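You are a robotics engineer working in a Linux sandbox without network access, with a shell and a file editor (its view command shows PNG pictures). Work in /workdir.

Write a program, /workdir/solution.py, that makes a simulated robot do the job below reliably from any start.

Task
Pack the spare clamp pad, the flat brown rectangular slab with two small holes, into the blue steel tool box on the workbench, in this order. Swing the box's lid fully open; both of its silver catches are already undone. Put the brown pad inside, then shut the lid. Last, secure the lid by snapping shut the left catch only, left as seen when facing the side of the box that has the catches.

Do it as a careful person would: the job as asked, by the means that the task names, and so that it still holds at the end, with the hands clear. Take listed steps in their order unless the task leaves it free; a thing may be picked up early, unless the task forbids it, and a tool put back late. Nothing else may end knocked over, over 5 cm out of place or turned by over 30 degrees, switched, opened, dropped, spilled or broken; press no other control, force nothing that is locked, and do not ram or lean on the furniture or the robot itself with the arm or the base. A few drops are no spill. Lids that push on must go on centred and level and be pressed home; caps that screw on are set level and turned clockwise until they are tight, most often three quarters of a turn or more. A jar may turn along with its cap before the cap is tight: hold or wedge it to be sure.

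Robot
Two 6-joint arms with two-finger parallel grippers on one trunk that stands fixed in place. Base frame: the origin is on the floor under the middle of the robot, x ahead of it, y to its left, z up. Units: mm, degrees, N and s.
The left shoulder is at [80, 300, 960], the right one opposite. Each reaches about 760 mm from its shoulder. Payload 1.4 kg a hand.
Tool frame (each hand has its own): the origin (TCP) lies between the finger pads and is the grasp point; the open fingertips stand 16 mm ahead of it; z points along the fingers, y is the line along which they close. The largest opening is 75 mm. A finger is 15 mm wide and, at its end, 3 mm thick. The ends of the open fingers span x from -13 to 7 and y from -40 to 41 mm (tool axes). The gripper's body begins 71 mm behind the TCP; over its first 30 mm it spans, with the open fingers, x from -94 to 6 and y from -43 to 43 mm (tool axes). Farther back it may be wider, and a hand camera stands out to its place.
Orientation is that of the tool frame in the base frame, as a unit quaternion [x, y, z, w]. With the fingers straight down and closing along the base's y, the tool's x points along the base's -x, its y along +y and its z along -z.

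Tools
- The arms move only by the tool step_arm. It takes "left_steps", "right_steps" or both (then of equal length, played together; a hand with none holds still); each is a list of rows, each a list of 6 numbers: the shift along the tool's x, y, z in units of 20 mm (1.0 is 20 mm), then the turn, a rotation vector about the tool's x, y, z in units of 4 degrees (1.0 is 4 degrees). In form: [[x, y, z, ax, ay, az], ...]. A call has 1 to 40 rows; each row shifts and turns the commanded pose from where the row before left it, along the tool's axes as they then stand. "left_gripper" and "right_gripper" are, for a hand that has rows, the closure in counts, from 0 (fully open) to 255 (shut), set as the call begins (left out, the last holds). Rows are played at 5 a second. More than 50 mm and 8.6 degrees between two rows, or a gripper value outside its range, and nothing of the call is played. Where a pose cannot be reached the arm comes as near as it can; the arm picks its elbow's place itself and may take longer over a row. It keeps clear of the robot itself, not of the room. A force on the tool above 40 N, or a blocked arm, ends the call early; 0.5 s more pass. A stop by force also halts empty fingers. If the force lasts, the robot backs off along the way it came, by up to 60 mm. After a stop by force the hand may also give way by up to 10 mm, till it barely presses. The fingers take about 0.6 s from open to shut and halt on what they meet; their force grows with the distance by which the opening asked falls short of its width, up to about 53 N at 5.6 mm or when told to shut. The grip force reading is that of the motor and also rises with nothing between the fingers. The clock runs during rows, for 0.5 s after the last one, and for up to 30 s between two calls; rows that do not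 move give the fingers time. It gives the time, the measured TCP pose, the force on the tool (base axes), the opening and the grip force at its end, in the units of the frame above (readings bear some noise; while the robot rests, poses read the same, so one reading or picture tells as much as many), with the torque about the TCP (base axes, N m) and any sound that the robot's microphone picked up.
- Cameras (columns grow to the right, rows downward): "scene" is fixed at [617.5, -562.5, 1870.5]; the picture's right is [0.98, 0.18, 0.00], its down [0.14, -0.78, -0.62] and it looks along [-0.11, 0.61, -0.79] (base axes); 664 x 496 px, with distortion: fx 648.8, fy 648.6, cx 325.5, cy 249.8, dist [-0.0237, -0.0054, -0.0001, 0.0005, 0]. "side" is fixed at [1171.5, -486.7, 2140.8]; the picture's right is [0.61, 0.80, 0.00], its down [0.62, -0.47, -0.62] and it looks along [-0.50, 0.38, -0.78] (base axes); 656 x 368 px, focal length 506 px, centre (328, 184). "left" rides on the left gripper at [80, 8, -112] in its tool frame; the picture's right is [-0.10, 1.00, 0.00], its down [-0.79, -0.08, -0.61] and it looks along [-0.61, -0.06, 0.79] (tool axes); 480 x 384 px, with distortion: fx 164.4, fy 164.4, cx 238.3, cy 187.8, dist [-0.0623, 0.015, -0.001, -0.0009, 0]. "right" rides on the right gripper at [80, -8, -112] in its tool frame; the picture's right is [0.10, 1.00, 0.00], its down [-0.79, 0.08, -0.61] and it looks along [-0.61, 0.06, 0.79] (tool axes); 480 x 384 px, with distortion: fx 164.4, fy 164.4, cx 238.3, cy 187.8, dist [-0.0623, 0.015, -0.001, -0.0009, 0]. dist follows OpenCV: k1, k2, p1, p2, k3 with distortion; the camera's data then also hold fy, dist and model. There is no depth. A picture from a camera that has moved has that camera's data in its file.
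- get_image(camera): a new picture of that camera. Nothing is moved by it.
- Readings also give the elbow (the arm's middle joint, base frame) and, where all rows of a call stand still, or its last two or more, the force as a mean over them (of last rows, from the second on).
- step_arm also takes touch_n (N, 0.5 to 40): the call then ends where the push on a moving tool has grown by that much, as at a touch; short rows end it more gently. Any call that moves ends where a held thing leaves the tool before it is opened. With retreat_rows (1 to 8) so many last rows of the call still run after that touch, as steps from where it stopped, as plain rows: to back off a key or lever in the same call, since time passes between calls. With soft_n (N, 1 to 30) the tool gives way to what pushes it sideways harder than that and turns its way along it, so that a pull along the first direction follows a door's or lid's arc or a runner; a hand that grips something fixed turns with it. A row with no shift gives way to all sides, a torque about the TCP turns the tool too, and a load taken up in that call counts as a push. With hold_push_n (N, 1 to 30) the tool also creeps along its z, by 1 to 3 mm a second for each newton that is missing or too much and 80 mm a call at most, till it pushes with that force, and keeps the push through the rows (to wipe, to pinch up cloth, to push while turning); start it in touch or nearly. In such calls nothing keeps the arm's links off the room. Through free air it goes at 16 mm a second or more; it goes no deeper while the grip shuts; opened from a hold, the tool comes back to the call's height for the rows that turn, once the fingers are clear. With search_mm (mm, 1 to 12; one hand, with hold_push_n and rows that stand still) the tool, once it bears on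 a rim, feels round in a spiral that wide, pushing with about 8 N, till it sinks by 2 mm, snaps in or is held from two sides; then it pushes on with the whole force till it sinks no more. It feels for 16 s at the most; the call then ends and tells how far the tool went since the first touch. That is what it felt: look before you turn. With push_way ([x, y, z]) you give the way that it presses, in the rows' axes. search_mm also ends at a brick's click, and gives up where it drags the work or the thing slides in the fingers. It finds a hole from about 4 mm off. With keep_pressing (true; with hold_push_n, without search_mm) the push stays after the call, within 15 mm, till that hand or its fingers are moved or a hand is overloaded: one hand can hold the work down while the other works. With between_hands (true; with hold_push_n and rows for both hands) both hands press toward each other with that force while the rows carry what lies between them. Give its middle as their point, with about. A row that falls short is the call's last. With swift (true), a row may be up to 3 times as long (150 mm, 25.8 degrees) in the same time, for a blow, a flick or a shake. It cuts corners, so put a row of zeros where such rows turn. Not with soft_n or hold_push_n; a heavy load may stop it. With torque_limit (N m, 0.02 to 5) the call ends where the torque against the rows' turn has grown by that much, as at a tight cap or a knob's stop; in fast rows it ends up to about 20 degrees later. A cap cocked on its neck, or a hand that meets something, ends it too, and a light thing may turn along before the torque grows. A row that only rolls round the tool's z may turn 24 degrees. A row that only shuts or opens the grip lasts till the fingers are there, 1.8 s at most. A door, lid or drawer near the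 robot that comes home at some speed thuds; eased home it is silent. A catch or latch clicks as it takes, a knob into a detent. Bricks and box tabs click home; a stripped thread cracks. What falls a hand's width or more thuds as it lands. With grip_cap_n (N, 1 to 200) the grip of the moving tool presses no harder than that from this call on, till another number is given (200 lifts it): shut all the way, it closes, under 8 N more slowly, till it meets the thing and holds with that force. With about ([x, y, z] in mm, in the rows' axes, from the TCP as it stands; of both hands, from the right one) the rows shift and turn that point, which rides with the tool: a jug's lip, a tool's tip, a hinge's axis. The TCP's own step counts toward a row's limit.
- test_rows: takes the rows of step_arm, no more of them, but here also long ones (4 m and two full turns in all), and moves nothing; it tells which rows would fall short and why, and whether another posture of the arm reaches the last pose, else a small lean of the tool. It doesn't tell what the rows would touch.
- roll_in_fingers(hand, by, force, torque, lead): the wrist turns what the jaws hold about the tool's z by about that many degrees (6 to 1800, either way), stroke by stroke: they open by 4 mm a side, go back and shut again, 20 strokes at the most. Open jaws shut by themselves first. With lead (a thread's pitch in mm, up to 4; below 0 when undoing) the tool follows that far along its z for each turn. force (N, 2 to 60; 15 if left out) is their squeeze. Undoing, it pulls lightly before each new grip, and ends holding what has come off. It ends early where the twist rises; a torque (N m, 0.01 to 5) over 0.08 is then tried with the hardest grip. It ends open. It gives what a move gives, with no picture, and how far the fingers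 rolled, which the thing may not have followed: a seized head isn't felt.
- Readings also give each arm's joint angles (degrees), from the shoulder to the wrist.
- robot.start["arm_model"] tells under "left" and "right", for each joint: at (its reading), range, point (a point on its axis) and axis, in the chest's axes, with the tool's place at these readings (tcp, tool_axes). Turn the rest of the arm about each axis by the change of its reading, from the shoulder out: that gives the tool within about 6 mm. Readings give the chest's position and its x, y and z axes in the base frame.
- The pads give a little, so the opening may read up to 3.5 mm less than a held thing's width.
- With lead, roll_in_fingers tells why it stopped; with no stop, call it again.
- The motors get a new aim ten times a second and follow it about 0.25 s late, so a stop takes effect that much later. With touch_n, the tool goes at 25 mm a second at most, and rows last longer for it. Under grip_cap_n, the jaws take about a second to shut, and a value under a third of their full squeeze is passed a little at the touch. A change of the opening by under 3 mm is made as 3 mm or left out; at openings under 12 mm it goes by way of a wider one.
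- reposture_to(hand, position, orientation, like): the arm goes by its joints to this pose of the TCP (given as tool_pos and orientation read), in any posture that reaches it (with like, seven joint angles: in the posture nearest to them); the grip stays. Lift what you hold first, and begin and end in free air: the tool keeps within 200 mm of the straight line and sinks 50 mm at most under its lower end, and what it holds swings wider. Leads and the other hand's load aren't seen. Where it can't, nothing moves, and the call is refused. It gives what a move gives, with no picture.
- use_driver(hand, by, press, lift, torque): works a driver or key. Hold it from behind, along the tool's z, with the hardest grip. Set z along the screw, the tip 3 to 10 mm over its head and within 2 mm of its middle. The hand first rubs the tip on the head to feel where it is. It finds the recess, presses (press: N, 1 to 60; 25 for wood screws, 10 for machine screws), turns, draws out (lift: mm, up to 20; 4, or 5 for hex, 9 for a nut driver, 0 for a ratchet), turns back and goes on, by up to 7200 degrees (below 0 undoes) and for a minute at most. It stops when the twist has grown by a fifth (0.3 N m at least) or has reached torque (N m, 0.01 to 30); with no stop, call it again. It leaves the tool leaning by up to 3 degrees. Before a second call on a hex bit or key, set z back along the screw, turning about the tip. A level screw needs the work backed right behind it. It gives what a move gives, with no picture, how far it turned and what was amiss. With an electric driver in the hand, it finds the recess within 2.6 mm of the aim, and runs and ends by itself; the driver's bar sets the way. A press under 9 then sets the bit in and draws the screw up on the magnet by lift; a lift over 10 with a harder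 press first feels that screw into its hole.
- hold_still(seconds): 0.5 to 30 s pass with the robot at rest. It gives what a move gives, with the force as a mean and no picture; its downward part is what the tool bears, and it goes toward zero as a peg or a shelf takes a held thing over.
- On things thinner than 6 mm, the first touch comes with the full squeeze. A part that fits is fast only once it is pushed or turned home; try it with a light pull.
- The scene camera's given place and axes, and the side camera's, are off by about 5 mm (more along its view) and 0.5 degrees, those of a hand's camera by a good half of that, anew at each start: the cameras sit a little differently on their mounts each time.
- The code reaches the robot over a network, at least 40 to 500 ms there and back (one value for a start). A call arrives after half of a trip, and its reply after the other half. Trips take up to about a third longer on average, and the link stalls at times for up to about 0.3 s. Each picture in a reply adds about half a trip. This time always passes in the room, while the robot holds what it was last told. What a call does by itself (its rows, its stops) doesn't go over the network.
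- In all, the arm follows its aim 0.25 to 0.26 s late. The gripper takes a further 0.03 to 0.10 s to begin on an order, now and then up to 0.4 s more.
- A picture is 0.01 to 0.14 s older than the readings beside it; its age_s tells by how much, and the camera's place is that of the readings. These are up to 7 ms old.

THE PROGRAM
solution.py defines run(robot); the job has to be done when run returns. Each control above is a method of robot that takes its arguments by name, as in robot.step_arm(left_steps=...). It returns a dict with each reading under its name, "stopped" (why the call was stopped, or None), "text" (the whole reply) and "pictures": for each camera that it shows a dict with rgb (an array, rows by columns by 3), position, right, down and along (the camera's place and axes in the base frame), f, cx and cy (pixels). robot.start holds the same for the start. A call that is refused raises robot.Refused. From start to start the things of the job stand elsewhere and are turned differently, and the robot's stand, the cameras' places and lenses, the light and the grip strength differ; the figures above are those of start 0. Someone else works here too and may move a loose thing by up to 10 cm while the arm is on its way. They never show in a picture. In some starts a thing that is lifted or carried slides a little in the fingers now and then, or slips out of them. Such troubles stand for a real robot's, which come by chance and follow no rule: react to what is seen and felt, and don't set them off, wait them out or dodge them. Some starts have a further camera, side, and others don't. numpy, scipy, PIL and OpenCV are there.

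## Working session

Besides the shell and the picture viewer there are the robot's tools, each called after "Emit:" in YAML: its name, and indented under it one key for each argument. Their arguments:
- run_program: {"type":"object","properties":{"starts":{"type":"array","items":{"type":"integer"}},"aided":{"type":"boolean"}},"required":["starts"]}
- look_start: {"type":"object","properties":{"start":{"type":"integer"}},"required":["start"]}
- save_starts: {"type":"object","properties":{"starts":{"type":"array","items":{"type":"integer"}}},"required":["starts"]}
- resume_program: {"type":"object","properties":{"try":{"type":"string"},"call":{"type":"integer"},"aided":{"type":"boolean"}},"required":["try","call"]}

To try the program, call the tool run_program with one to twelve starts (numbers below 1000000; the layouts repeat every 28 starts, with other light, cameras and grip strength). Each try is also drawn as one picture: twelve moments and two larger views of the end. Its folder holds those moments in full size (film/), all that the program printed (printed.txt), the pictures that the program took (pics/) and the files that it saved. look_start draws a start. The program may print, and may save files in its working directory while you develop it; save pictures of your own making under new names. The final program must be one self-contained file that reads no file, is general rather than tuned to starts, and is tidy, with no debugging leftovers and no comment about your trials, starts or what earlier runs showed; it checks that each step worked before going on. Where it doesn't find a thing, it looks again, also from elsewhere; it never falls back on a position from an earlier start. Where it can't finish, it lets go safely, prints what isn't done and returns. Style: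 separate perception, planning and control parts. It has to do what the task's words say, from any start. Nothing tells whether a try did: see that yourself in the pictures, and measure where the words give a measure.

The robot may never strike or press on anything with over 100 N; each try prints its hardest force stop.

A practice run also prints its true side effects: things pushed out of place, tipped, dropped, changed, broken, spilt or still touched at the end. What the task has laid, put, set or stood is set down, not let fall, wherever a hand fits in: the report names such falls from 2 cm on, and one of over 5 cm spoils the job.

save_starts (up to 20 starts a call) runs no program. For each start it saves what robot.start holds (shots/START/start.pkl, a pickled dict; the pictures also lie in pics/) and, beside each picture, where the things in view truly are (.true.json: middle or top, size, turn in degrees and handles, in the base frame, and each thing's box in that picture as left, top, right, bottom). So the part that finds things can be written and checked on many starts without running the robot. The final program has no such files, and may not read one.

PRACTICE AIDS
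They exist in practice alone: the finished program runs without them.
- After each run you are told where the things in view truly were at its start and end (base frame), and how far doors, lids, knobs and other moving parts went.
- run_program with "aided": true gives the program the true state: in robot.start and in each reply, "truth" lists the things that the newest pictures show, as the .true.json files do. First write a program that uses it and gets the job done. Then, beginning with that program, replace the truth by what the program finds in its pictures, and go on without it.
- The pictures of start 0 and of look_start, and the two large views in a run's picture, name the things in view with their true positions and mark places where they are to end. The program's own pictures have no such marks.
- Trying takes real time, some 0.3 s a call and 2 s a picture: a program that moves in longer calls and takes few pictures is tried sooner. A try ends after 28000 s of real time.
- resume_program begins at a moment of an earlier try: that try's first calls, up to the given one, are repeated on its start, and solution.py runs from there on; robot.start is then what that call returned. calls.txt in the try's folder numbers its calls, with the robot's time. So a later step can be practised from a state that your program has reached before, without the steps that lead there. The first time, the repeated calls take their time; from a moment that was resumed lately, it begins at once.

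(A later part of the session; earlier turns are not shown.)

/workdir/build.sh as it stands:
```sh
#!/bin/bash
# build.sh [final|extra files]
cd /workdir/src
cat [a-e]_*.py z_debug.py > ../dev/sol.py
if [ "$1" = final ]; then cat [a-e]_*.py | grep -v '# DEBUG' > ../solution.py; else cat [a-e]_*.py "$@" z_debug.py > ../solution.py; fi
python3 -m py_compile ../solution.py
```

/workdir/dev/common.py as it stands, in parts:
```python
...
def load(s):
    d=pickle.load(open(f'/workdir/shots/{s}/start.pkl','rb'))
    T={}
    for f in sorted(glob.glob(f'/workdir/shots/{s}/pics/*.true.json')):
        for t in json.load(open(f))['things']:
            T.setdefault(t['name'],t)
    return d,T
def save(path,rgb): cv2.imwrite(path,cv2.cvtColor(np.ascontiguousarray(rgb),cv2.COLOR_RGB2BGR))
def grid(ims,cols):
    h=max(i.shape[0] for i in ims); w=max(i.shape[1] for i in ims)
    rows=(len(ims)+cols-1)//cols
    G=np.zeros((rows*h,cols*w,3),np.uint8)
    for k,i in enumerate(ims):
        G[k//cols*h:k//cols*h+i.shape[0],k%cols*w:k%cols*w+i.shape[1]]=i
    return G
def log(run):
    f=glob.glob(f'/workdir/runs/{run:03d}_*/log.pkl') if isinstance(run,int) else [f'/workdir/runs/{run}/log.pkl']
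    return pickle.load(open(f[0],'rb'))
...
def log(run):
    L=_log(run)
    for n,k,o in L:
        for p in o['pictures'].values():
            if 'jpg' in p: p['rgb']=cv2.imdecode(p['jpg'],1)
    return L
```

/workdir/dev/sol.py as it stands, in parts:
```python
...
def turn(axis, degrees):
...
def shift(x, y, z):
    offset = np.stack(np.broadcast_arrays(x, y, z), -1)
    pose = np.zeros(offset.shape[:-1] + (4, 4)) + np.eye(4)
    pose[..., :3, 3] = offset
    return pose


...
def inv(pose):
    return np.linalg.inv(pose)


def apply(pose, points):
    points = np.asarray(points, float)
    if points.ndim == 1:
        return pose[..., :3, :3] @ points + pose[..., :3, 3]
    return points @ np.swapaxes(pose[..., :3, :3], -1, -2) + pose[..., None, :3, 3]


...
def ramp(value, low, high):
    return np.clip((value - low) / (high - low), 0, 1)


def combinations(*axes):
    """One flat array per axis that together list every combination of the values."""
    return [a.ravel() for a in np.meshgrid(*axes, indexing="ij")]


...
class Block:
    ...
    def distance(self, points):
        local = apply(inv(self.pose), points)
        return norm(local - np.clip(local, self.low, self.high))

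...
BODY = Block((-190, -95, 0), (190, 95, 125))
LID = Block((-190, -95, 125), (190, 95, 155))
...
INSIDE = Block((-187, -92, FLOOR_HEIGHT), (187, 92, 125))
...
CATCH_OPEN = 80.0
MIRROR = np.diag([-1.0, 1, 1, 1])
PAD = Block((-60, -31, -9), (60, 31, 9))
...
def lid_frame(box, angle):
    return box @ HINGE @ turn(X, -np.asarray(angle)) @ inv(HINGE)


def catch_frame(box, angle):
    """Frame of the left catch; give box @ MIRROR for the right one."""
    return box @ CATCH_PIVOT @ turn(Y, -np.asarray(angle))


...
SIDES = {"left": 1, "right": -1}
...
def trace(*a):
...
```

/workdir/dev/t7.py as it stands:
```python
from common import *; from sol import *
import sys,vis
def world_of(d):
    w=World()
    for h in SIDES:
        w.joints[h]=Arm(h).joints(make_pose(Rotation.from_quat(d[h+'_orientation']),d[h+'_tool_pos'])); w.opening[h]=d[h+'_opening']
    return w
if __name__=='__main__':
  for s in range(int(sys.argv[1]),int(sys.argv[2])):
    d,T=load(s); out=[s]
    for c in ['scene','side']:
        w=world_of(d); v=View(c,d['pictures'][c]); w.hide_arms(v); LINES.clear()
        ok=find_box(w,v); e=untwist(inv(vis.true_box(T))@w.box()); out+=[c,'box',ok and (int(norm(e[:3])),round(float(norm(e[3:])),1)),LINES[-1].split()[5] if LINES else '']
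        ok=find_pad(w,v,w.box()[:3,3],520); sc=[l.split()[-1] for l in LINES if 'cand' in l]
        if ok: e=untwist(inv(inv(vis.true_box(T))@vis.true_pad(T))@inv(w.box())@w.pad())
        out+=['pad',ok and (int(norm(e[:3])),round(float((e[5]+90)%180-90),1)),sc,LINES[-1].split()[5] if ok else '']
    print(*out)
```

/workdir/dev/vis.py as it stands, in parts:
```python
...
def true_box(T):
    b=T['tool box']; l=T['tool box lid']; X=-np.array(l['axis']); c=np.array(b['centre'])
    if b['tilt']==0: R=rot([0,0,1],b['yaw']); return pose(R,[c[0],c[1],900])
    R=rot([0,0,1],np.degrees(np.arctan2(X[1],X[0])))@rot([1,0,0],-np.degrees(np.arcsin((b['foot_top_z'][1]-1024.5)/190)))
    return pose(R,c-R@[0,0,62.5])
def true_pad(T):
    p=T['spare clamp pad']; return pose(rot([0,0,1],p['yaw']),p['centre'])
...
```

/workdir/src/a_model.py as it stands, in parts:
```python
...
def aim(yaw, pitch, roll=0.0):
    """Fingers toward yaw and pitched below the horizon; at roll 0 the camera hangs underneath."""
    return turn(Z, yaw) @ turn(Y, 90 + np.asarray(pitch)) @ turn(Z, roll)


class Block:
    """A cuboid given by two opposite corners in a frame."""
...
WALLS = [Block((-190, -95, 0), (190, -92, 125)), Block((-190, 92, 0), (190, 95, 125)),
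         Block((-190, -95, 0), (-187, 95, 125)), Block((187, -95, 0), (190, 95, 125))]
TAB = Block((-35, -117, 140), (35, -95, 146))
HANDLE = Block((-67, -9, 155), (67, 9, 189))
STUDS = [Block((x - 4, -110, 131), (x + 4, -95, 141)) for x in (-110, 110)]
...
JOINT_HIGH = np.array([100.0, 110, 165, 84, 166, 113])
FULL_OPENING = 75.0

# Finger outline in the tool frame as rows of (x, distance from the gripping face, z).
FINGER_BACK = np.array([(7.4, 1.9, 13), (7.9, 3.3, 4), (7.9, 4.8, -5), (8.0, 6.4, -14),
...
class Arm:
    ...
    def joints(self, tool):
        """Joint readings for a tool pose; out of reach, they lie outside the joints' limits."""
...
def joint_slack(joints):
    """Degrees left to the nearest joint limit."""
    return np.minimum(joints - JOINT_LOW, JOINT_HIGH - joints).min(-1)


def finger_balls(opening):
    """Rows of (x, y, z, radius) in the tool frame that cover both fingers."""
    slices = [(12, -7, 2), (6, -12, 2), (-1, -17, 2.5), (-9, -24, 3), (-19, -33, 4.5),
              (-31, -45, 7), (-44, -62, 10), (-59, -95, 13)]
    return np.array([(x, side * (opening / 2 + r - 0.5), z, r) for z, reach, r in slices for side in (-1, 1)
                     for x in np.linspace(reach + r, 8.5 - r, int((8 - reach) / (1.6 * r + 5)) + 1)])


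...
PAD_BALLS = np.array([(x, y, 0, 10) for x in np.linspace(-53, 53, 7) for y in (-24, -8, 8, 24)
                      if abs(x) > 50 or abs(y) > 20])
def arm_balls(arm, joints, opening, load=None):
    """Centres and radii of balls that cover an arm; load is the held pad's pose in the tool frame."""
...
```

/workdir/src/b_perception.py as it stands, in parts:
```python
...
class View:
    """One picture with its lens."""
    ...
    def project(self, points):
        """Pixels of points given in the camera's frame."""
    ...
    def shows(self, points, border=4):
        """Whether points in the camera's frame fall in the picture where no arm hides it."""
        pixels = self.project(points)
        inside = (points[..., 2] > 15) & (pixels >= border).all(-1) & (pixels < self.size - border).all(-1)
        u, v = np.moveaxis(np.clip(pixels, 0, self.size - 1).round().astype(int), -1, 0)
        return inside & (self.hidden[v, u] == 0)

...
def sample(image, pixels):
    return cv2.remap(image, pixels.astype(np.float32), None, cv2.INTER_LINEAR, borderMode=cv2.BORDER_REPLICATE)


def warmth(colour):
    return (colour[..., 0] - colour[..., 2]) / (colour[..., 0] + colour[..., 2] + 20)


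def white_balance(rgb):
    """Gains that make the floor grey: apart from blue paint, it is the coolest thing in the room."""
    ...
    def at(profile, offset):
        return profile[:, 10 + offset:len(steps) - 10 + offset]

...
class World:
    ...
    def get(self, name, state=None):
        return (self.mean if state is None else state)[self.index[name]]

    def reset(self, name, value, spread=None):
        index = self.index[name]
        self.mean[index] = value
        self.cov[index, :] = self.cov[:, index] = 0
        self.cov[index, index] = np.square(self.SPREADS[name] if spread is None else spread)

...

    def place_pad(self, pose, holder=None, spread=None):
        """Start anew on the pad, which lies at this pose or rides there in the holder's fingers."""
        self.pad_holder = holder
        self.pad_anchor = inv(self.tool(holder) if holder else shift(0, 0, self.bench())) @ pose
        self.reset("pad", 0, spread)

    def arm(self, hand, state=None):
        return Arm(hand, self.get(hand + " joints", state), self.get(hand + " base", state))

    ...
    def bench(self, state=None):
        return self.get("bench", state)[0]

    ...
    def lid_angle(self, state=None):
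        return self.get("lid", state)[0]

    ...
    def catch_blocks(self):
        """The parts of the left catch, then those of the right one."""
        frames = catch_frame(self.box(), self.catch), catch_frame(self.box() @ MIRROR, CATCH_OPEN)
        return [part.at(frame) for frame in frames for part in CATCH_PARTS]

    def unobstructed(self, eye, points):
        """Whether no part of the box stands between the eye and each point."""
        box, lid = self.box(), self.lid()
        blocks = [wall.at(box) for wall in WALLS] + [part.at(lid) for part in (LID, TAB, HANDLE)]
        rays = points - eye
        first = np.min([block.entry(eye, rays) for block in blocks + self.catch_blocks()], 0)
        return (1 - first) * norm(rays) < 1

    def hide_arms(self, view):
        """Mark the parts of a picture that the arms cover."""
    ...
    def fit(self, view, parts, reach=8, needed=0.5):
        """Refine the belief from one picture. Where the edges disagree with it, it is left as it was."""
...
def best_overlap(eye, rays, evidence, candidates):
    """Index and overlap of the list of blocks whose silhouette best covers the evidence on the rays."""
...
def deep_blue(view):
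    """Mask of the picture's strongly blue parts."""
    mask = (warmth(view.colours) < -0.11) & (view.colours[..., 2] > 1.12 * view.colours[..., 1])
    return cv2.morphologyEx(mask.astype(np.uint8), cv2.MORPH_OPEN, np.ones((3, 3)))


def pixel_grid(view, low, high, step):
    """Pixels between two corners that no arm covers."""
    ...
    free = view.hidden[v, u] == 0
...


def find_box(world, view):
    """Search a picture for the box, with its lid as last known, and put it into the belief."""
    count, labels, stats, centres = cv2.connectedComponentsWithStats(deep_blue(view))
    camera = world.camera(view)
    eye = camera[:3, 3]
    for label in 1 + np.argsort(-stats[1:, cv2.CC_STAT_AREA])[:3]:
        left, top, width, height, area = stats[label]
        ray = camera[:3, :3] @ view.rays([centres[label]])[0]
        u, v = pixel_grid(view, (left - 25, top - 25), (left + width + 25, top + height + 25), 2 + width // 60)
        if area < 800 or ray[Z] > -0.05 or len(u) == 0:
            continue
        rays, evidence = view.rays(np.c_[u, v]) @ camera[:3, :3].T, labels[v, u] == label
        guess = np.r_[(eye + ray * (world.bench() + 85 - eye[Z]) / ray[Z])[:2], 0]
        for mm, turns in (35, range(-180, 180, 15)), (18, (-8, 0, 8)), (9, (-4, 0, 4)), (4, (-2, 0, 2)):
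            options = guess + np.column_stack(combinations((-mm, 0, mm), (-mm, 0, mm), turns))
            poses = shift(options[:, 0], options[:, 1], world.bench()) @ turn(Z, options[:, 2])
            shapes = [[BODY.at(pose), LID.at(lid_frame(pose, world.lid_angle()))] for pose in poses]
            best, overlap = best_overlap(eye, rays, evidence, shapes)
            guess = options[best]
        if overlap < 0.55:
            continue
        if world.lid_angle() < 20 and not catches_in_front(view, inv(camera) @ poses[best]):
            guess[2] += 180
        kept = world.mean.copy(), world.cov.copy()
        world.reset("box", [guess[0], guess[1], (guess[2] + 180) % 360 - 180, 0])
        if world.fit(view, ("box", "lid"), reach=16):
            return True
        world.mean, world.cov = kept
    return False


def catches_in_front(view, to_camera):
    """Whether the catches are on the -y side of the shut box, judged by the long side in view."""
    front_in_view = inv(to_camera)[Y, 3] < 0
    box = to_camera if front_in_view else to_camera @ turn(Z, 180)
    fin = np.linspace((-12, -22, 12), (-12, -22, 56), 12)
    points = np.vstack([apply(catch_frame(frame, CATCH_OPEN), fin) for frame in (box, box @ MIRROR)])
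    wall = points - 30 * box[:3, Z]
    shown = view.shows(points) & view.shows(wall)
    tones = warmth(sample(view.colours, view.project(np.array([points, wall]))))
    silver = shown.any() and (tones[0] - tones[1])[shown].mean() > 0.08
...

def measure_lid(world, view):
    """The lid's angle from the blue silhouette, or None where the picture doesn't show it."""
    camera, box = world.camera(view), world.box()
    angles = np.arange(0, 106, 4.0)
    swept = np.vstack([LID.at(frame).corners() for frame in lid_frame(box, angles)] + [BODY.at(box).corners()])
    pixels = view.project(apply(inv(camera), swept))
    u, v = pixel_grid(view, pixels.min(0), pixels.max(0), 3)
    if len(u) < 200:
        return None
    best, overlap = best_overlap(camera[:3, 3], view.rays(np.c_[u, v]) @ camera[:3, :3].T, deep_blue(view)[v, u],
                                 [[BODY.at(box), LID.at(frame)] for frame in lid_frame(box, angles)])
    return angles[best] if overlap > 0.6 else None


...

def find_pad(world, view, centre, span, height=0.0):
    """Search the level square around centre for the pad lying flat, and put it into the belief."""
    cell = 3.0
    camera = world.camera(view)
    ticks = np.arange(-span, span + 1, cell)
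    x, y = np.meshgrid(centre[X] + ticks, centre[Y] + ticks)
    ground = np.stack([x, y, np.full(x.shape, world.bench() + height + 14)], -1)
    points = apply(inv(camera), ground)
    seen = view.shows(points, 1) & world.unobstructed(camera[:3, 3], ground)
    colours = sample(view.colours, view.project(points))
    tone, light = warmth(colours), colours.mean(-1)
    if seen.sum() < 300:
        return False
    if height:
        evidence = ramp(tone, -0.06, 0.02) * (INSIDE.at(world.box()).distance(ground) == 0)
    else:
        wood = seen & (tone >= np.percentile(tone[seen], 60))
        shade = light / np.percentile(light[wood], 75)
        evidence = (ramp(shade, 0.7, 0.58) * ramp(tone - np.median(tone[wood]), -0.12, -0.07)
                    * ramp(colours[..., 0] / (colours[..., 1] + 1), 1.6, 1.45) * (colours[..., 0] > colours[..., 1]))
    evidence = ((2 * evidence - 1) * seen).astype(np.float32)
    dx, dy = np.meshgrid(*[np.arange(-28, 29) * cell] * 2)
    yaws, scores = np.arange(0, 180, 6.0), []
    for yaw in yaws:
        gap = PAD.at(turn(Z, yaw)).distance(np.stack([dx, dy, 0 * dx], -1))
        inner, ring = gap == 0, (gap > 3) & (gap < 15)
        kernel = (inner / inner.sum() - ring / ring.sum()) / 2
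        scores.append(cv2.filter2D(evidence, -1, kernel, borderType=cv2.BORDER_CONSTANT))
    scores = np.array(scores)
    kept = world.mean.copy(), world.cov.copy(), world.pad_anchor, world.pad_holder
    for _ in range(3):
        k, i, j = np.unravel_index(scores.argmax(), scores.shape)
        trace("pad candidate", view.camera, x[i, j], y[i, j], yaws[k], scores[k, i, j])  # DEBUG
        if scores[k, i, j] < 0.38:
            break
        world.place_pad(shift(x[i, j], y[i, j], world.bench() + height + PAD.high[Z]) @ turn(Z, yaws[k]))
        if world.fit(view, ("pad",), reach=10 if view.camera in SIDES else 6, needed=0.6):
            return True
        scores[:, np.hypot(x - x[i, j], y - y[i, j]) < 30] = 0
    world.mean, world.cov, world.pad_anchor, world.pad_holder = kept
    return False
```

```bash
cd /workdir && python3 - <<'EOF'
p='src/b_perception.py'; s=open(p).read()
a=s.index('def find_box'); b=s.index('def measure_lid')
s=s[:a]+'''def find_box(world, view):
    """Search a picture for the box, with its lid as last known, and put it into the belief."""
    _, labels, stats, centres = cv2.connectedComponentsWithStats(deep_blue(view))
    camera = world.camera(view)
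    eye = camera[:3, 3]
    for label in 1 + np.argsort(-stats[1:, cv2.CC_STAT_AREA])[:3]:
        left, top, width, height, area = stats[label]
        ray = camera[:3, :3] @ view.rays([centres[label]])[0]
        u, v = pixel_grid(view, (left - 25, top - 25), (left + width + 25, top + height + 25), 2 + width // 60)
        if area < 800 or ray[Z] > -0.05 or len(u) == 0:
            continue
        rays, evidence = view.rays(np.c_[u, v]) @ camera[:3, :3].T, labels[v, u] == label
        guess = np.r_[(eye + ray * (world.bench() + 85 - eye[Z]) / ray[Z])[:2], world.get("box")[2]]
        for mm, turns in (35, range(-90, 90, 15)), (18, (-8, 0, 8)), (9, (-4, 0, 4)), (4, (-2, 0, 2)):
            options = guess + np.column_stack(combinations((-mm, 0, mm), (-mm, 0, mm), turns))
            poses = shift(options[:, 0], options[:, 1], world.bench()) @ turn(Z, options[:, 2])
            shapes = [[BODY.at(pose), LID.at(lid_frame(pose, world.lid_angle()))] for pose in poses]
            best, overlap = best_overlap(eye, rays, evidence, shapes)
            guess = options[best]
        kept = world.snapshot()
        world.reset("box", np.r_[guess, 0])
        if overlap > 0.55 and world.fit(view, ("box", "lid"), reach=16, needed=0.6):
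            return True
        world.restore(kept)
    return False


def catches_in_front(world, view):
    """Whether the shut box has its catches where the belief has them, judged by the long side in view."""
    box = inv(world.camera(view)) @ world.box()
    front_in_view = inv(box)[Y, 3] < 0
    box = box if front_in_view else box @ turn(Z, 180)
    along, out = combinations(np.linspace(12, 56, 12), (-10, -20))
    fin = np.column_stack([np.full(len(out), -10), out, along])
    points = np.vstack([apply(catch_frame(frame, CATCH_OPEN), fin) for frame in (box, box @ MIRROR)])
    shown = view.shows(points)
    silver = warmth(sample(view.colours, view.project(points)[None]))[0] > -0.13
    trace("silver", silver[shown].mean())  # DEBUG
    return (silver[shown].sum() > 0.3 * shown.sum()) == front_in_view


'''+s[b:]
a=s.index('def find_pad')
s=s[:a]+'''def find_pad(world, view, centre, span, height=0.0):
    """Search the level square around centre for the pad lying flat, and put it into the belief."""
    cell = 3.0
    camera = world.camera(view)
    ticks = np.arange(-span, span + 1, cell)
    x, y = np.meshgrid(centre[X] + ticks, centre[Y] + ticks)
    ground = np.stack([x, y, np.full(x.shape, world.bench() + height + 12)], -1)
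    points = apply(inv(camera), ground)
    seen = view.shows(points, 1) & world.unobstructed(camera[:3, 3], ground)
    colours = sample(view.colours, view.project(points))
    tone, light = warmth(colours), colours.mean(-1)
    if height:
        seen &= INSIDE.at(world.box()).distance(ground) == 0
        pad_like = ramp(tone, -0.04, 0.04)
        ground_like = 1 - pad_like
    else:
        wooden = seen * ramp(tone, 0.04, 0.08) * ramp(tone, 0.34, 0.28) * (colours[..., 0] > colours[..., 1])
        bench_light = cv2.morphologyEx((light * wooden).astype(np.float32), cv2.MORPH_CLOSE, np.ones((41, 41)))
        pad_like = wooden * ramp(light / (bench_light + 1), 0.82, 0.68)
        ground_like = wooden - pad_like
    inside, outside = (seen * (2 * pad_like - 1)).astype(np.float32), (seen * (ground_like - pad_like)).astype(np.float32)
    dx, dy = np.meshgrid(*[np.arange(-30, 31) * cell] * 2)
    yaws, scores = np.arange(0, 180, 7.5), []
    for yaw in yaws:
        gap = PAD.at(turn(Z, yaw)).distance(np.stack([dx, dy, 0 * dx], -1))
        scores.append(sum(cv2.filter2D(evidence, -1, part / part.sum() / 2, borderType=cv2.BORDER_CONSTANT)
                          for evidence, part in ((inside, gap == 0), (outside, (gap > 6) & (gap < 18)))))
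    scores = np.array(scores)
    kept = world.snapshot()
    for _ in range(4):
        k, i, j = np.unravel_index(scores.argmax(), scores.shape)
        trace("pad candidate", view.camera, x[i, j], y[i, j], yaws[k], scores[k, i, j])  # DEBUG
        if scores[k, i, j] < 0.3:
            break
        world.place_pad(shift(x[i, j], y[i, j], world.bench() + height + PAD.high[Z]) @ turn(Z, yaws[k]))
        if world.fit(view, ("pad",), reach=10 if view.camera in SIDES else 6, needed=0.65):
            return True
        scores[:, np.hypot(x - x[i, j], y - y[i, j]) < 20] = 0
    world.restore(kept)
    return False
'''
s=s.replace('''    def place_pad(self''','''    def snapshot(self):
        return self.mean.copy(), self.cov.copy(), self.pad_anchor, self.pad_holder

    def restore(self, snapshot):
        self.mean[:], self.cov[:], self.pad_anchor, self.pad_holder = snapshot

    def place_pad(self''')
open(p,'w').write(s)
p='dev/t7.py'; s=open(p).read()
s=s.replace("View(c,d['pictures'][c])","View(c,d['pictures'][c],white_balance(d['pictures'][c]['rgb']))")
s=s.replace("        ok=find_pad","        out+=[int(catches_in_front(w,v)),LINES[-1].split()[-1]]\n        ok=find_pad").replace("[c,'box',ok","['|',ok").replace("sc,LINES","*sc,LINES")
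open(p,'w').write(s)
EOF
./build.sh; cd dev; time python3 t7.py 0 40
```

```text
0 | (6, 0.1) 202/204 1 1.00 pad (0, 0.0) 0.99 75/81 | (1, 0.0) 110/130 1 1.00 pad (0, 0.1) 0.99 47/47
1 | (12, 0.5) 118/122 1 0.98 pad (2, -0.2) 0.81 41/45 | (8, 0.4) 86/89 1 1.00 pad (1, 0.6) 0.81 30/34
2 | (8, 0.4) 159/171 1 0.98 pad False 0.24  | (4, 0.1) 95/99 1 0.90 pad False 0.52 0.52 0.43 0.42 
3 | (16, 0.6) 157/164 1 0.79 pad (1, 0.0) 0.92 61/61 | (6, 0.0) 104/120 1 1.00 pad (0, -0.3) 1.00 48/48
4 | (14, 0.7) 175/177 1 0.58 pad (2, 0.1) 0.86 62/67 | (6, 0.9) 90/92 0 1.00 pad (3, -0.2) 0.71 29/30
5 | (8, 0.4) 129/132 1 0.83 pad (1, 0.3) 0.58 0.47 33/33 | (4, 0.2) 123/125 1 0.92 pad (1, 0.3) 0.94 48/52
6 | (6, 0.2) 153/159 1 0.56 pad (1, -0.1) 0.70 41/45 | (8, 0.2) 152/157 1 0.79 pad (1, -0.1) 0.84 42/50
7 | (11, 0.2) 127/166 1 1.00 pad (2, 0.1) 0.72 56/67 | (1, 0.1) 124/129 1 0.79 pad (1, 1.1) 0.60 26/28
8 | (16, 0.7) 146/149 1 0.81 pad (0, -0.0) 0.98 52/52 | (7, 0.1) 132/139 1 1.00 pad (0, -0.1) 0.98 53/58
9 | (5, 0.4) 188/199 1 0.81 pad (1, -0.6) 0.69 0.65 39/52 | (3, 0.5) 100/112 1 1.00 pad (1, -0.4) 0.92 46/48
10 | (4, 0.2) 149/151 1 0.83 pad (0, 0.4) 0.73 42/42 | (6, 0.2) 109/114 1 1.00 pad (1, 0.7) 0.97 44/51
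11 | (9, 0.3) 156/159 1 0.81 pad (0, 0.3) 0.51 0.44 30/33 | (7, 0.6) 111/119 1 1.00 pad (1, 0.3) 0.91 50/50
12 | (7, 0.3) 140/143 1 0.81 pad (1, 0.4) 0.90 46/46 | (15, 0.5) 82/89 1 0.83 pad (3, 0.2) 0.98 37/37
13 | (9, 0.3) 136/140 1 0.85 pad (1, -0.5) 0.99 51/51 | (4, 0.2) 106/137 1 1.00 pad (1, -0.6) 0.93 52/56
14 | (1, 0.4) 161/177 1 1.00 pad (1, 0.3) 0.75 66/71 | (6, 0.2) 119/126 1 0.79 pad (1, -0.1) 0.61 0.57 0.56 27/27
15 | (9, 0.2) 144/158 1 0.81 pad (0, 0.1) 0.78 42/43 | (20, 0.7) 97/101 1 0.92 pad False 0.44 0.41 0.38 0.38 
16 | (8, 0.3) 144/150 1 0.79 pad (1, 0.6) 0.66 45/45 | (9, 0.4) 85/89 1 1.00 pad (3, 0.2) 0.57 0.57 27/27
17 | (13, 0.9) 138/140 1 0.81 pad (1, -0.1) 0.71 39/39 | (21, 0.9) 76/87 1 1.00 pad (6, -0.1) 0.89 35/35
18 | (8, 0.6) 146/149 1 0.92 pad (2, 0.2) 0.84 66/68 | (15, 0.5) 85/90 1 1.00 pad (4, 0.4) 0.61 26/26
19 | (1, 0.3) 176/179 1 1.00 pad (1, 0.4) 0.77 59/63 | (6, 0.2) 103/112 1 0.88 pad (1, -0.4) 0.56 0.48 0.41 20/20
20 | (3, 0.0) 144/153 1 1.00 pad (1, 0.5) 0.58 0.57 0.54 47/47 | (8, 0.4) 126/135 1 1.00 pad (1, -3.1) 0.74 39/49
21 | (2, 0.3) 135/143 1 0.81 pad (1, 0.0) 0.74 38/38 | (5, 0.3) 114/121 1 0.88 pad (2, 0.5) 0.89 43/46
22 | (7, 0.3) 157/190 1 1.00 pad (5, 0.2) 0.70 54/62 | (2, 0.2) 114/118 1 1.00 pad (1, 0.6) 0.52 26/27
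23 | (7, 0.4) 141/143 1 0.83 pad (0, 0.0) 0.96 56/56 | (6, 0.3) 124/144 1 1.00 pad (1, -0.0) 0.99 57/57
24 | (5, 0.4) 157/160 1 0.62 pad False 0.55 0.42 0.42 0.38  | (5, 0.5) 130/148 1 1.00 pad False 0.61 0.55 0.53 0.51 
25 | (5, 0.3) 136/139 1 0.85 pad (1, -0.4) 0.98 49/49 | (7, 0.1) 109/127 1 1.00 pad (1, -0.5) 0.94 50/55
26 | (11, 1.1) 125/173 1 1.00 pad (12, -0.1) 0.81 54/68 | (5, 0.3) 127/144 1 1.00 pad (495, -23.1) 0.62 28/34
27 | (8, 0.2) 147/150 1 0.77 pad (1, 0.1) 0.95 57/57 | (7, 0.5) 107/110 1 0.83 pad (1, 0.6) 0.94 47/51
28 | (6, 0.1) 200/203 1 1.00 pad (1, -0.0) 0.98 74/78 | (10, 0.4) 124/127 1 0.90 pad (2, 0.0) 0.86 42/44
29 | (13, 0.4) 184/186 1 0.88 pad (1, -0.1) 0.85 63/68 | (10, 0.5) 94/100 1 0.85 pad (2, -0.5) 0.85 32/36
30 | (6, 0.4) 147/149 1 0.81 pad False 0.52 0.40 0.37 0.33  | (6, 0.2) 114/116 1 1.00 pad False 0.29 
31 | (5, 0.1) 139/149 1 0.92 pad (1, -0.4) 0.79 36/36 | (6, 0.2) 92/107 1 1.00 pad (0, -0.2) 1.00 48/48
32 | (7, 0.5) 171/177 1 0.56 pad (0, -0.0) 0.83 62/67 | (13, 8.6) 61/82 0 0.21 pad (41, 0.8) 0.89 30/33
33 | (13, 0.4) 134/137 1 0.81 pad (2, 0.1) 0.93 54/54 | (3, 0.4) 147/155 1 1.00 pad (1, 0.2) 0.93 52/54
34 | (10, 0.4) 137/145 1 0.65 pad False 0.61 0.52 0.46 0.43  | (8, 0.2) 130/139 1 0.73 pad (1, 0.1) 0.77 50/54
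35 | (9, 0.3) 142/155 1 0.83 pad (2, 0.0) 0.55 0.51 35/37 | (5, 0.3) 121/140 1 1.00 pad (1, 0.2) 0.73 41/52
36 | (4, 0.5) 149/151 1 0.83 pad (0, -0.1) 0.98 54/54 | (8, 0.3) 103/118 1 1.00 pad (1, 0.0) 0.98 45/46
37 | (4, 0.2) 191/194 1 1.00 pad (0, -0.4) 0.94 74/75 | (4, 0.2) 120/127 1 0.81 pad (2, -0.1) 0.51 27/28
38 | (12, 0.2) 144/149 1 0.79 pad (2, 0.4) 0.91 59/59 | (20, 0.5) 82/87 1 0.98 pad (5, 0.5) 0.91 35/35
39 | (5, 0.3) 188/202 1 0.83 pad (1, 0.2) 0.88 65/69 | (5, 0.1) 96/126 1 1.00 pad (0, 0.3) 0.91 54/54
real	0m56.008s
user	0m54.825s
sys	0m1.168s
```

```bash
cd /workdir/dev && cat > t8.py <<'EOF'
from common import *; from sol import *
from t7 import world_of
import vis
ims=[]
for s,c in [(26,'side'),(34,'scene'),(24,'side'),(2,'side'),(15,'side'),(20,'side')]:
    d,T=load(s); w=world_of(d); v=View(c,d['pictures'][c],white_balance(d['pictures'][c]['rgb'])); w.hide_arms(v)
    im=d['pictures'][c]['rgb'].copy()
    find_box(w,v); FITS.clear(); find_pad(w,v,w.box()[:3,3],520)
    for f in FITS:
        for p,a in zip(f[3],f[4]): cv2.circle(im,tuple(np.round(p).astype(int)),0,(0,255,0) if a else (255,0,0),-1)
    ims.append(im)
save('../view/z.png',grid(ims,3))
EOF
python3 t8.py
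```

```text
(no output)
```

View /workdir/view/z.png

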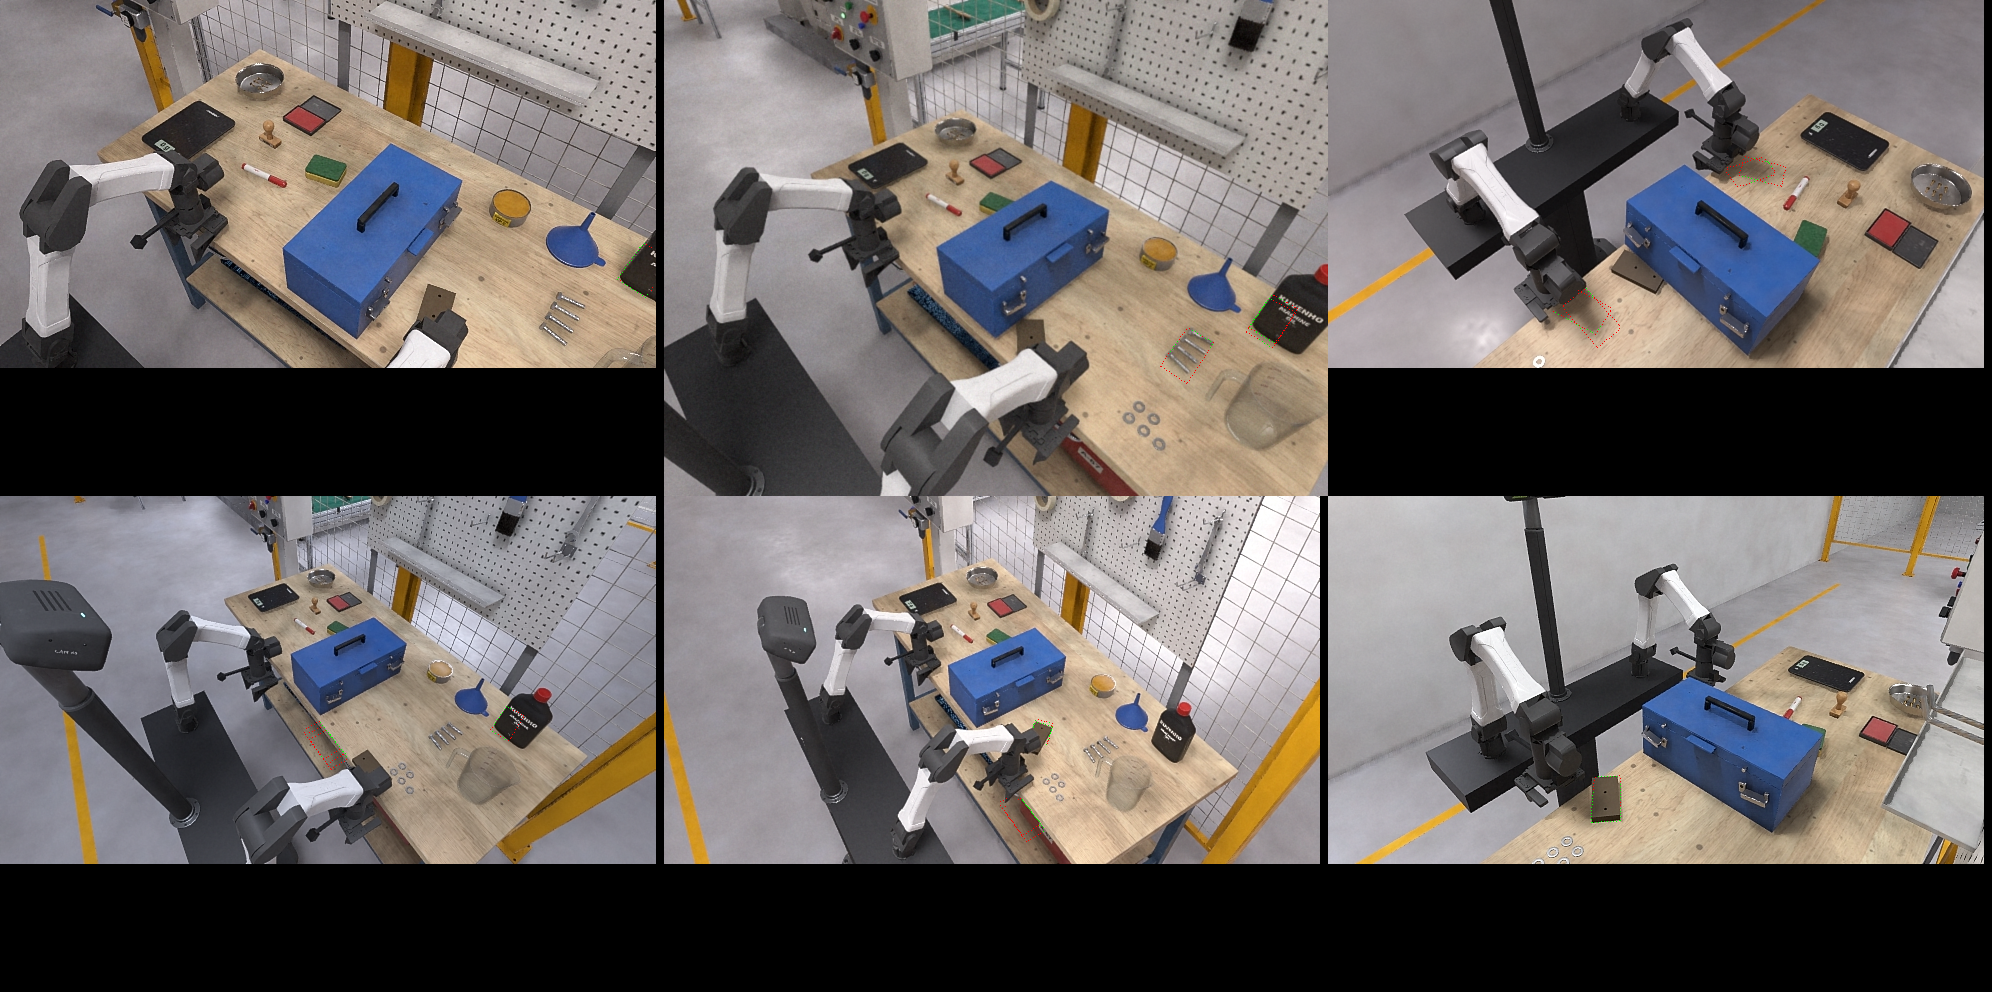

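```bash
cd /workdir && python3 - <<'EOF'
p='src/b_perception.py'; s=open(p).read()
a=s.index('def find_pad')
s=s[:a]+'''def pad_evidence(view, pixels, seen, in_box):
    """Maps of how much each place looks like the pad's inside, its outline and its surroundings."""
    colours = sample(view.colours, pixels)
    tone, light = warmth(colours), colours.mean(-1)
    if in_box:
        pad = ramp(tone, -0.04, 0.04)
        ground = 1 - pad
    else:
        wooden = seen * ramp(tone, 0.04, 0.08) * ramp(tone, 0.34, 0.28) * (colours[..., 0] > colours[..., 1])
        shade = light / (cv2.dilate((light * wooden).astype(np.float32), np.ones((41, 41))) + 1)
        pad = wooden * ramp(shade, 0.76, 0.64) * ramp(shade, 0.14, 0.28)
        ground = wooden * ramp(shade, 0.55, 0.7)
    step = cv2.morphologyEx(np.log(view.colours + 12), cv2.MORPH_GRADIENT, np.ones((3, 3))).max(-1)
    sharp = cv2.dilate(ramp(sample(step, pixels), 0.1, 0.25) * seen, np.ones((5, 5)))
    return [(seen * evidence).astype(np.float32) for evidence in (2 * pad - 1, 2 * sharp - 1, ground - pad)]


def find_pad(world, view, centre, span, height=0.0):
    """Search the level square around centre for the pad lying flat, and put it into the belief."""
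    cell = 3.0
    camera = world.camera(view)
    ticks = np.arange(-span, span + 1, cell)
    x, y = np.meshgrid(centre[X] + ticks, centre[Y] + ticks)
    ground = np.stack([x, y, np.full(x.shape, world.bench() + height + 12)], -1)
    points = apply(inv(camera), ground)
    seen = view.shows(points, 1) & world.unobstructed(camera[:3, 3], ground)
    if height:
        seen &= INSIDE.at(world.box()).distance(ground) == 0
    maps = pad_evidence(view, view.project(points), seen, in_box=height > 0)
    dx, dy = np.meshgrid(*[np.arange(-30, 31) * cell] * 2)
    yaws, scores = np.arange(0, 180, 7.5), []
    for yaw in yaws:
        gap = PAD.at(turn(Z, yaw)).distance(np.stack([dx, dy, 0 * dx], -1))
        zones = gap == 0, (gap > 0) & (gap < 4), (gap > 6) & (gap < 18)
        scores.append(sum(cv2.filter2D(evidence, -1, zone / zone.sum() / 3, borderType=cv2.BORDER_CONSTANT)
                          for evidence, zone in zip(maps, zones)))
    scores = np.array(scores)
    kept = world.snapshot()
    for _ in range(5):
        k, i, j = np.unravel_index(scores.argmax(), scores.shape)
        trace("pad candidate", view.camera, x[i, j], y[i, j], yaws[k], scores[k, i, j])  # DEBUG
        if scores[k, i, j] < 0.33:
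            break
        world.place_pad(shift(x[i, j], y[i, j], world.bench() + height + PAD.high[Z]) @ turn(Z, yaws[k]))
        if world.fit(view, ("pad",), reach=10 if view.camera in SIDES else 6, needed=0.65):
            return True
        scores[:, np.hypot(x - x[i, j], y - y[i, j]) < 20] = 0
    world.restore(kept)
    return False
'''
s=s.replace('''    front_in_view = inv(box)[Y, 3] < 0
''','''    if abs(inv(box)[Y, 3]) < 250:
        return True
    front_in_view = inv(box)[Y, 3] < 0
''')
open(p,'w').write(s)
p='dev/t7.py'; s=open(p).read()
s=s.replace("    print(*out)","    if False in [x for x in out[1:] if x is False] or any(isinstance(x,tuple) and (x[0]>22 or abs(x[1])>1.5) for x in out) or s in (4,6,26): print(*out)")
open(p,'w').write(s)
EOF
./build.sh; cd dev; (python3 t7.py 0 20 & python3 t7.py 20 40; wait)
```

```text
2 | (8, 0.4) 159/171 1 0.98 pad (1, -0.2) 0.78 45/69 | (4, 0.1) 95/99 1 0.90 pad False 0.61 0.58 0.54 0.53 0.49 
4 | (14, 0.7) 175/177 1 0.58 pad (2, 0.1) 0.85 62/67 | (6, 0.9) 90/92 1 895.88 pad (3, -0.2) 0.73 29/30
6 | (6, 0.2) 153/159 1 0.56 pad (1, -0.1) 0.70 41/45 | (8, 0.2) 152/157 1 0.79 pad (1, -0.1) 0.82 42/50
15 | (9, 0.2) 144/158 1 0.81 pad (0, 0.1) 0.78 42/43 | (20, 0.7) 97/101 1 0.92 pad (6, 2.9) 0.48 0.47 0.46 0.44 16/16
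19 | (1, 0.3) 176/179 1 1.00 pad (1, 0.4) 0.81 59/63 | (6, 0.2) 103/112 1 0.88 pad (2, -2.3) 0.63 0.50 0.49 19/20
24 | (5, 0.4) 157/160 1 0.62 pad False 0.65 0.57 0.54 0.53 0.51  | (5, 0.5) 130/148 1 1.00 pad (1, 0.1) 0.70 32/37
26 | (11, 1.1) 125/173 1 1.00 pad (12, -0.1) 0.87 54/68 | (5, 0.3) 127/144 1 1.00 pad (1, -0.2) 0.53 28/28
32 | (7, 0.5) 171/177 1 0.56 pad (0, -0.0) 0.82 62/67 | (13, 8.6) 61/82 0 0.21 pad (41, 0.8) 0.88 30/33
```

```bash
cd /workdir && cat > src/c_planning.py <<'EOF'


# ======================================================================================
# Planning: clearance and ways through free air
# ======================================================================================

JOINT_MARGIN = 4.0
JOINT_LEVER = np.array([9.0, 9, 7, 4, 3, 2])


def other(hand):
    return "left" if hand == "right" else "right"


class Room:
    """The obstacles round one arm, as the belief has them now."""

    def __init__(self, world, hand, opening=None, load=None):
        self.arm, self.bench = world.arm(hand), world.bench()
        self.opening = world.opening[hand] if opening is None else opening
        self.load = world.load(hand) if load is None else load
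        box, lid = world.box(), world.lid()
        self.parts = {
            "body": [wall.at(box) for wall in WALLS] if world.lid_angle() > 60 else [BODY.at(box)],
            "lid": [part.at(lid) for part in [LID, TAB, HANDLE] + STUDS],
            "catches": world.catch_blocks(),
            "pad": [] if world.pad_anchor is None or self.load is not None else [PAD.at(world.pad())],
            "trunk": TRUNK}

    def without(self, *names):
        for name in names:
            self.parts[name] = []
        return self

    def gaps(self, joints):
        """For each posture, the gap between each of the arm's balls and the nearest obstacle."""
        centres, radii = arm_balls(self.arm, joints, self.opening, self.load)
        flat = centres.reshape(-1, 3)
        nearest = flat[:, Z] - self.bench
        for block in itertools.chain(*self.parts.values()):
            nearest = np.minimum(nearest, block.distance(flat))
        return nearest.reshape(centres.shape[:-1]) - radii
EOF
python3 - <<'EOF'
p='/workdir/src/a_model.py'; s=open(p).read()
s=s.replace("FULL_OPENING = 75.0\n","FULL_OPENING = 75.0\nTRUNK = [Block((-150, -420, 0), (130, 420, 975)), Block((-100, -60, 0), (60, 60, 2000))]\n")
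open(p,'w').write(s)
EOF
./build.sh; cd dev; cat > t9.py <<'EOF'
from common import *; from sol import *
from t7 import world_of
import vis,sys
def true_world(s,lid=100,flat=True):
    d,T=load(s); w=world_of(d); B=vis.true_box(T)
    w.reset('box',[B[0,3],B[1,3],T['tool box']['yaw'],0 if flat else T['tool box']['tilt']]); w.reset('lid',lid); w.place_pad(vis.true_pad(T)); return w
NF=len(finger_balls(70))
if __name__=='__main__':
  pitches=np.arange(40,121,5.)
  seen={}
  for s in range(int(sys.argv[1]),int(sys.argv[2])):
    w=true_world(s); out=[s,w.get('box')[:2].round().astype(int),w.pad()[:2,3].astype(int)]
    for h in SIDES:
        room=Room(w,h,75); ok=[]
        for p in pitches:
            al,hd=combinations([-35,0,35],[0,180])
            z=3+15*np.sin(np.radians(p))+7.4*abs(np.cos(np.radians(p)))-9
            G=w.pad()@turn(Z,hd)@shift(al,0,z)@aim(0,p); q=room.arm.joints(G); good=joint_slack(q)>3
            if good.any():
                g=room.gaps(q[good]); 
                if ((g[:,NF:].min(1)>6)&(g[:,:NF].min(1)>0)).any(): ok.append(int(p))
        out+=['|',h[0],'pick',(ok[0],ok[-1]) if ok else None]
        for tip in (0,12):
          key=(h,tip,*(w.get('box')[:2]/5).round())
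          if key not in seen:
            ok=[]
            for p in pitches[:11]:
                z=3+15*np.sin(np.radians(p))+7.4*abs(np.cos(np.radians(p)))-9
                g0=shift(0,0,z)@aim(0,p); room=Room(w,h,75,inv(g0))
                x,y,yaw=combinations(np.arange(-140,60,15),np.arange(-45,46,15),np.arange(-120,121,10))
                G=w.box()@shift(x,y,12+60*np.sin(np.radians(tip)))@turn(Z,yaw)@turn(Y,-tip)@g0; q=room.arm.joints(G); good=joint_slack(q)>3
                if good.any():
                    g=room.gaps(q[good]); n=len(PAD_BALLS); c=np.where(g.min(1)>0,g[:,NF:-n].min(1),-9)
                    if c.max()>8: ok.append((int(p),int(c.max())))
            seen[key]=(ok[0][0],ok[-1][0],max(c for _,c in ok)) if ok else None
          out+=['put',seen[key]]
    print(*out,flush=True)
EOF
(python3 t9.py 0 14 > /tmp/a & python3 t9.py 14 28 >/tmp/b; wait; cat /tmp/a /tmp/b)
```

```text
0 [655  41] [ 582 -142] | l pick None put (40, 40, 12) put (50, 55, 17) | r pick (40, 65) put None put None
1 [655 241] [559  79] | l pick None put (40, 55, 33) put (50, 90, 43) | r pick None put None put None
2 [655 141] [ 483 -219] | l pick None put (40, 55, 25) put (50, 65, 33) | r pick (40, 120) put None put None
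3 [655  41] [ 622 -179] | l pick None put (40, 40, 12) put (50, 55, 17) | r pick (40, 60) put None put None
4 [604 291] [530 130] | l pick (40, 120) put (40, 70, 43) put (50, 90, 43) | r pick (40, 50) put None put None
5 [605  91] [ 495 -129] | l pick None put (40, 60, 27) put (50, 90, 30) | r pick (75, 110) put None put None
6 [704 -10] [ 567 -161] | l pick None put None put None | r pick (40, 55) put None put None
7 [655  41] [ 587 -255] | l pick None put (40, 40, 12) put (50, 55, 17) | r pick (40, 75) put None put None
8 [655 141] [608 -66] | l pick None put (40, 55, 25) put (50, 65, 33) | r pick (40, 60) put None put None
9 [655  41] [ 518 -153] | l pick None put (40, 40, 12) put (50, 55, 17) | r pick (40, 85) put None put None
10 [605  91] [ 520 -228] | l pick None put (40, 60, 27) put (50, 90, 30) | r pick (40, 120) put None put None
11 [655  41] [ 613 -180] | l pick None put (40, 40, 12) put (50, 55, 17) | r pick (40, 120) put None put None
12 [605  91] [ 540 -194] | l pick None put (40, 60, 27) put (50, 90, 30) | r pick (40, 120) put None put None
13 [655 141] [606 -76] | l pick None put (40, 55, 25) put (50, 65, 33) | r pick (40, 60) put None put None
14 [605  91] [ 479 -203] | l pick None put (40, 60, 27) put (50, 90, 30) | r pick (40, 95) put None put None
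15 [655  41] [ 614 -207] | l pick None put (40, 40, 12) put (50, 55, 17) | r pick (40, 65) put None put None
16 [605  41] [ 458 -248] | l pick (40, 45) put (40, 50, 19) put (50, 90, 20) | r pick (40, 120) put (40, 45, 15) put (50, 55, 20)
17 [605  91] [ 518 -171] | l pick None put (40, 60, 27) put (50, 90, 30) | r pick (100, 120) put None put None
18 [655 141] [ 562 -209] | l pick None put (40, 55, 25) put (50, 65, 33) | r pick (40, 80) put None put None
19 [655  41] [ 513 -162] | l pick None put (40, 40, 12) put (50, 55, 17) | r pick (40, 85) put None put None
20 [605  41] [ 466 -232] | l pick (40, 45) put (40, 50, 19) put (50, 90, 20) | r pick (40, 100) put (40, 45, 15) put (50, 55, 20)
21 [655 141] [ 539 -179] | l pick None put (40, 55, 25) put (50, 65, 33) | r pick (40, 120) put None put None
22 [655  41] [ 526 -224] | l pick None put (40, 40, 12) put (50, 55, 17) | r pick (40, 85) put None put None
23 [655 141] [581 -38] | l pick (40, 45) put (40, 55, 25) put (50, 65, 33) | r pick (40, 55) put None put None
24 [655  -6] [ 539 -120] | l pick None put None put None | r pick None put (40, 40, 12) put (50, 50, 17)
25 [705  91] [ 656 -113] | l pick None put None put (50, 50, 10) | r pick (40, 55) put None put None
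26 [655 -59] [ 608 -248] | l pick None put None put None | r pick (40, 70) put (40, 45, 15) put (50, 55, 20)
27 [605 141] [ 563 -167] | l pick None put (40, 65, 36) put (50, 90, 35) | r pick None put None put None
```

```bash
cd /workdir/dev; cat > t10.py <<'EOF'
from t9 import *
rng=np.random.default_rng(0)
def grasp(p,al):
    z=3+15*np.sin(np.radians(p))+7.4*abs(np.cos(np.radians(p)))-9
    return shift(al,0,z)@aim(0,p)
def best_put(w,h,g0,margin=8):
    room=Room(w,h,72,inv(g0)); n=len(PAD_BALLS)
    lo=np.array([-150,-50,-180,-50,-60.]); hi=np.array([40,50,180,50,60.])
    def cost(P):
        R=turn(Z,P[:,2])@turn(Y,P[:,3])@turn(X,P[:,4]); hgt=np.abs(R[:,2,:3])@PAD.high
        G=w.box()@shift(P[:,0],P[:,1],3+hgt)@R@g0; q=room.arm.joints(G); sl=joint_slack(q)
        c=hgt-9+5*np.maximum(0,4-sl)+300; good=sl>-8
        if good.any():
            g=room.gaps(q[good]); c[good]+=-300+5*(np.maximum(0,margin-g[:,NF:-n].min(1))+np.maximum(0,1-g[:,:NF].min(1))+np.maximum(0,-1.5-g[:,-n:].min(1)))
        return c,G
    P=rng.uniform(lo,hi,(30000,5)); c,_=cost(P)
    for k in range(8):
        P=P[np.argsort(c)[:40]]; P=np.vstack([P,np.clip(np.repeat(P,15,0)+rng.normal(0,1,(600,5))*[12,8,10,5,5]*0.8**k,lo,hi)]); c,G=cost(P)
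    i=c.argmin(); return c[i],P[i],G[i]
if __name__=='__main__':
  for s in map(int,sys.argv[1:]):
    w=true_world(s)
    for h in SIDES:
        out=[s,w.get('box')[:2].round().astype(int),h[0]]
        for p in (40,55,70,90,115):
            out+=['|',p,':',*[int(best_put(w,h,grasp(p,al))[0]) for al in (-40,0,40)]]
        print(*out,flush=True)
EOF
(python3 t10.py 0 1 2 5 6 > /tmp/a & python3 t10.py 24 25 26 27 >/tmp/b; wait; cat /tmp/a /tmp/b)
```

```text
0 [655  41] l | 40 : 0 0 0 | 55 : 9 10 10 | 70 : 7 25 26 | 90 : 9 12 28 | 115 : 6 7 15
0 [655  41] r | 40 : 10 3 3 | 55 : 20 19 20 | 70 : 18 26 31 | 90 : 16 17 35 | 115 : 13 13 15
1 [655 241] l | 40 : 0 0 0 | 55 : 0 0 0 | 70 : 4 9 12 | 90 : 1 3 19 | 115 : 0 10 31
1 [655 241] r | 40 : 56 100 132 | 55 : 55 85 100 | 70 : 67 78 71 | 90 : 96 87 64 | 115 : 145 96 56
2 [655 141] l | 40 : 0 0 0 | 55 : 0 0 0 | 70 : 4 11 17 | 90 : 3 5 21 | 115 : 0 16 33
2 [655 141] r | 40 : 40 64 54 | 55 : 46 63 34 | 70 : 39 56 37 | 90 : 48 47 45 | 115 : 80 53 52
5 [605  91] l | 40 : 0 0 0 | 55 : 0 0 0 | 70 : 4 6 6 | 90 : 1 4 19 | 115 : 0 2 31
5 [605  91] r | 40 : 0 0 0 | 55 : 16 16 18 | 70 : 16 22 30 | 90 : 15 15 32 | 115 : 10 11 13
6 [704 -10] l | 40 : 24 34 17 | 55 : 36 29 28 | 70 : 30 33 27 | 90 : 24 38 40 | 115 : 23 30 49
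6 [704 -10] r | 40 : 19 18 11 | 55 : 23 23 24 | 70 : 23 30 29 | 90 : 20 32 37 | 115 : 13 19 21
24 [655  -6] l | 40 : 4 4 1 | 55 : 11 17 16 | 70 : 14 31 28 | 90 : 13 22 32 | 115 : 17 31 47
24 [655  -6] r | 40 : 0 0 0 | 55 : 10 13 14 | 70 : 12 20 30 | 90 : 11 12 31 | 115 : 7 9 11
25 [705  91] l | 40 : 0 1 0 | 55 : 13 16 17 | 70 : 15 22 30 | 90 : 12 24 33 | 115 : 7 23 39
25 [705  91] r | 40 : 50 68 65 | 55 : 48 65 36 | 70 : 54 65 38 | 90 : 72 56 47 | 115 : 101 64 47
26 [655 -59] l | 40 : 20 20 14 | 55 : 23 30 28 | 70 : 28 26 27 | 90 : 23 33 36 | 115 : 30 49 47
26 [655 -59] r | 40 : 0 0 0 | 55 : 6 6 6 | 70 : 7 15 24 | 90 : 7 9 20 | 115 : 1 6 14
27 [605 141] l | 40 : 0 0 0 | 55 : 0 0 0 | 70 : 0 0 0 | 90 : 0 0 19 | 115 : 0 4 30
27 [605 141] r | 40 : 25 14 12 | 55 : 26 26 26 | 70 : 28 32 33 | 90 : 23 24 26 | 115 : 18 21 19
```

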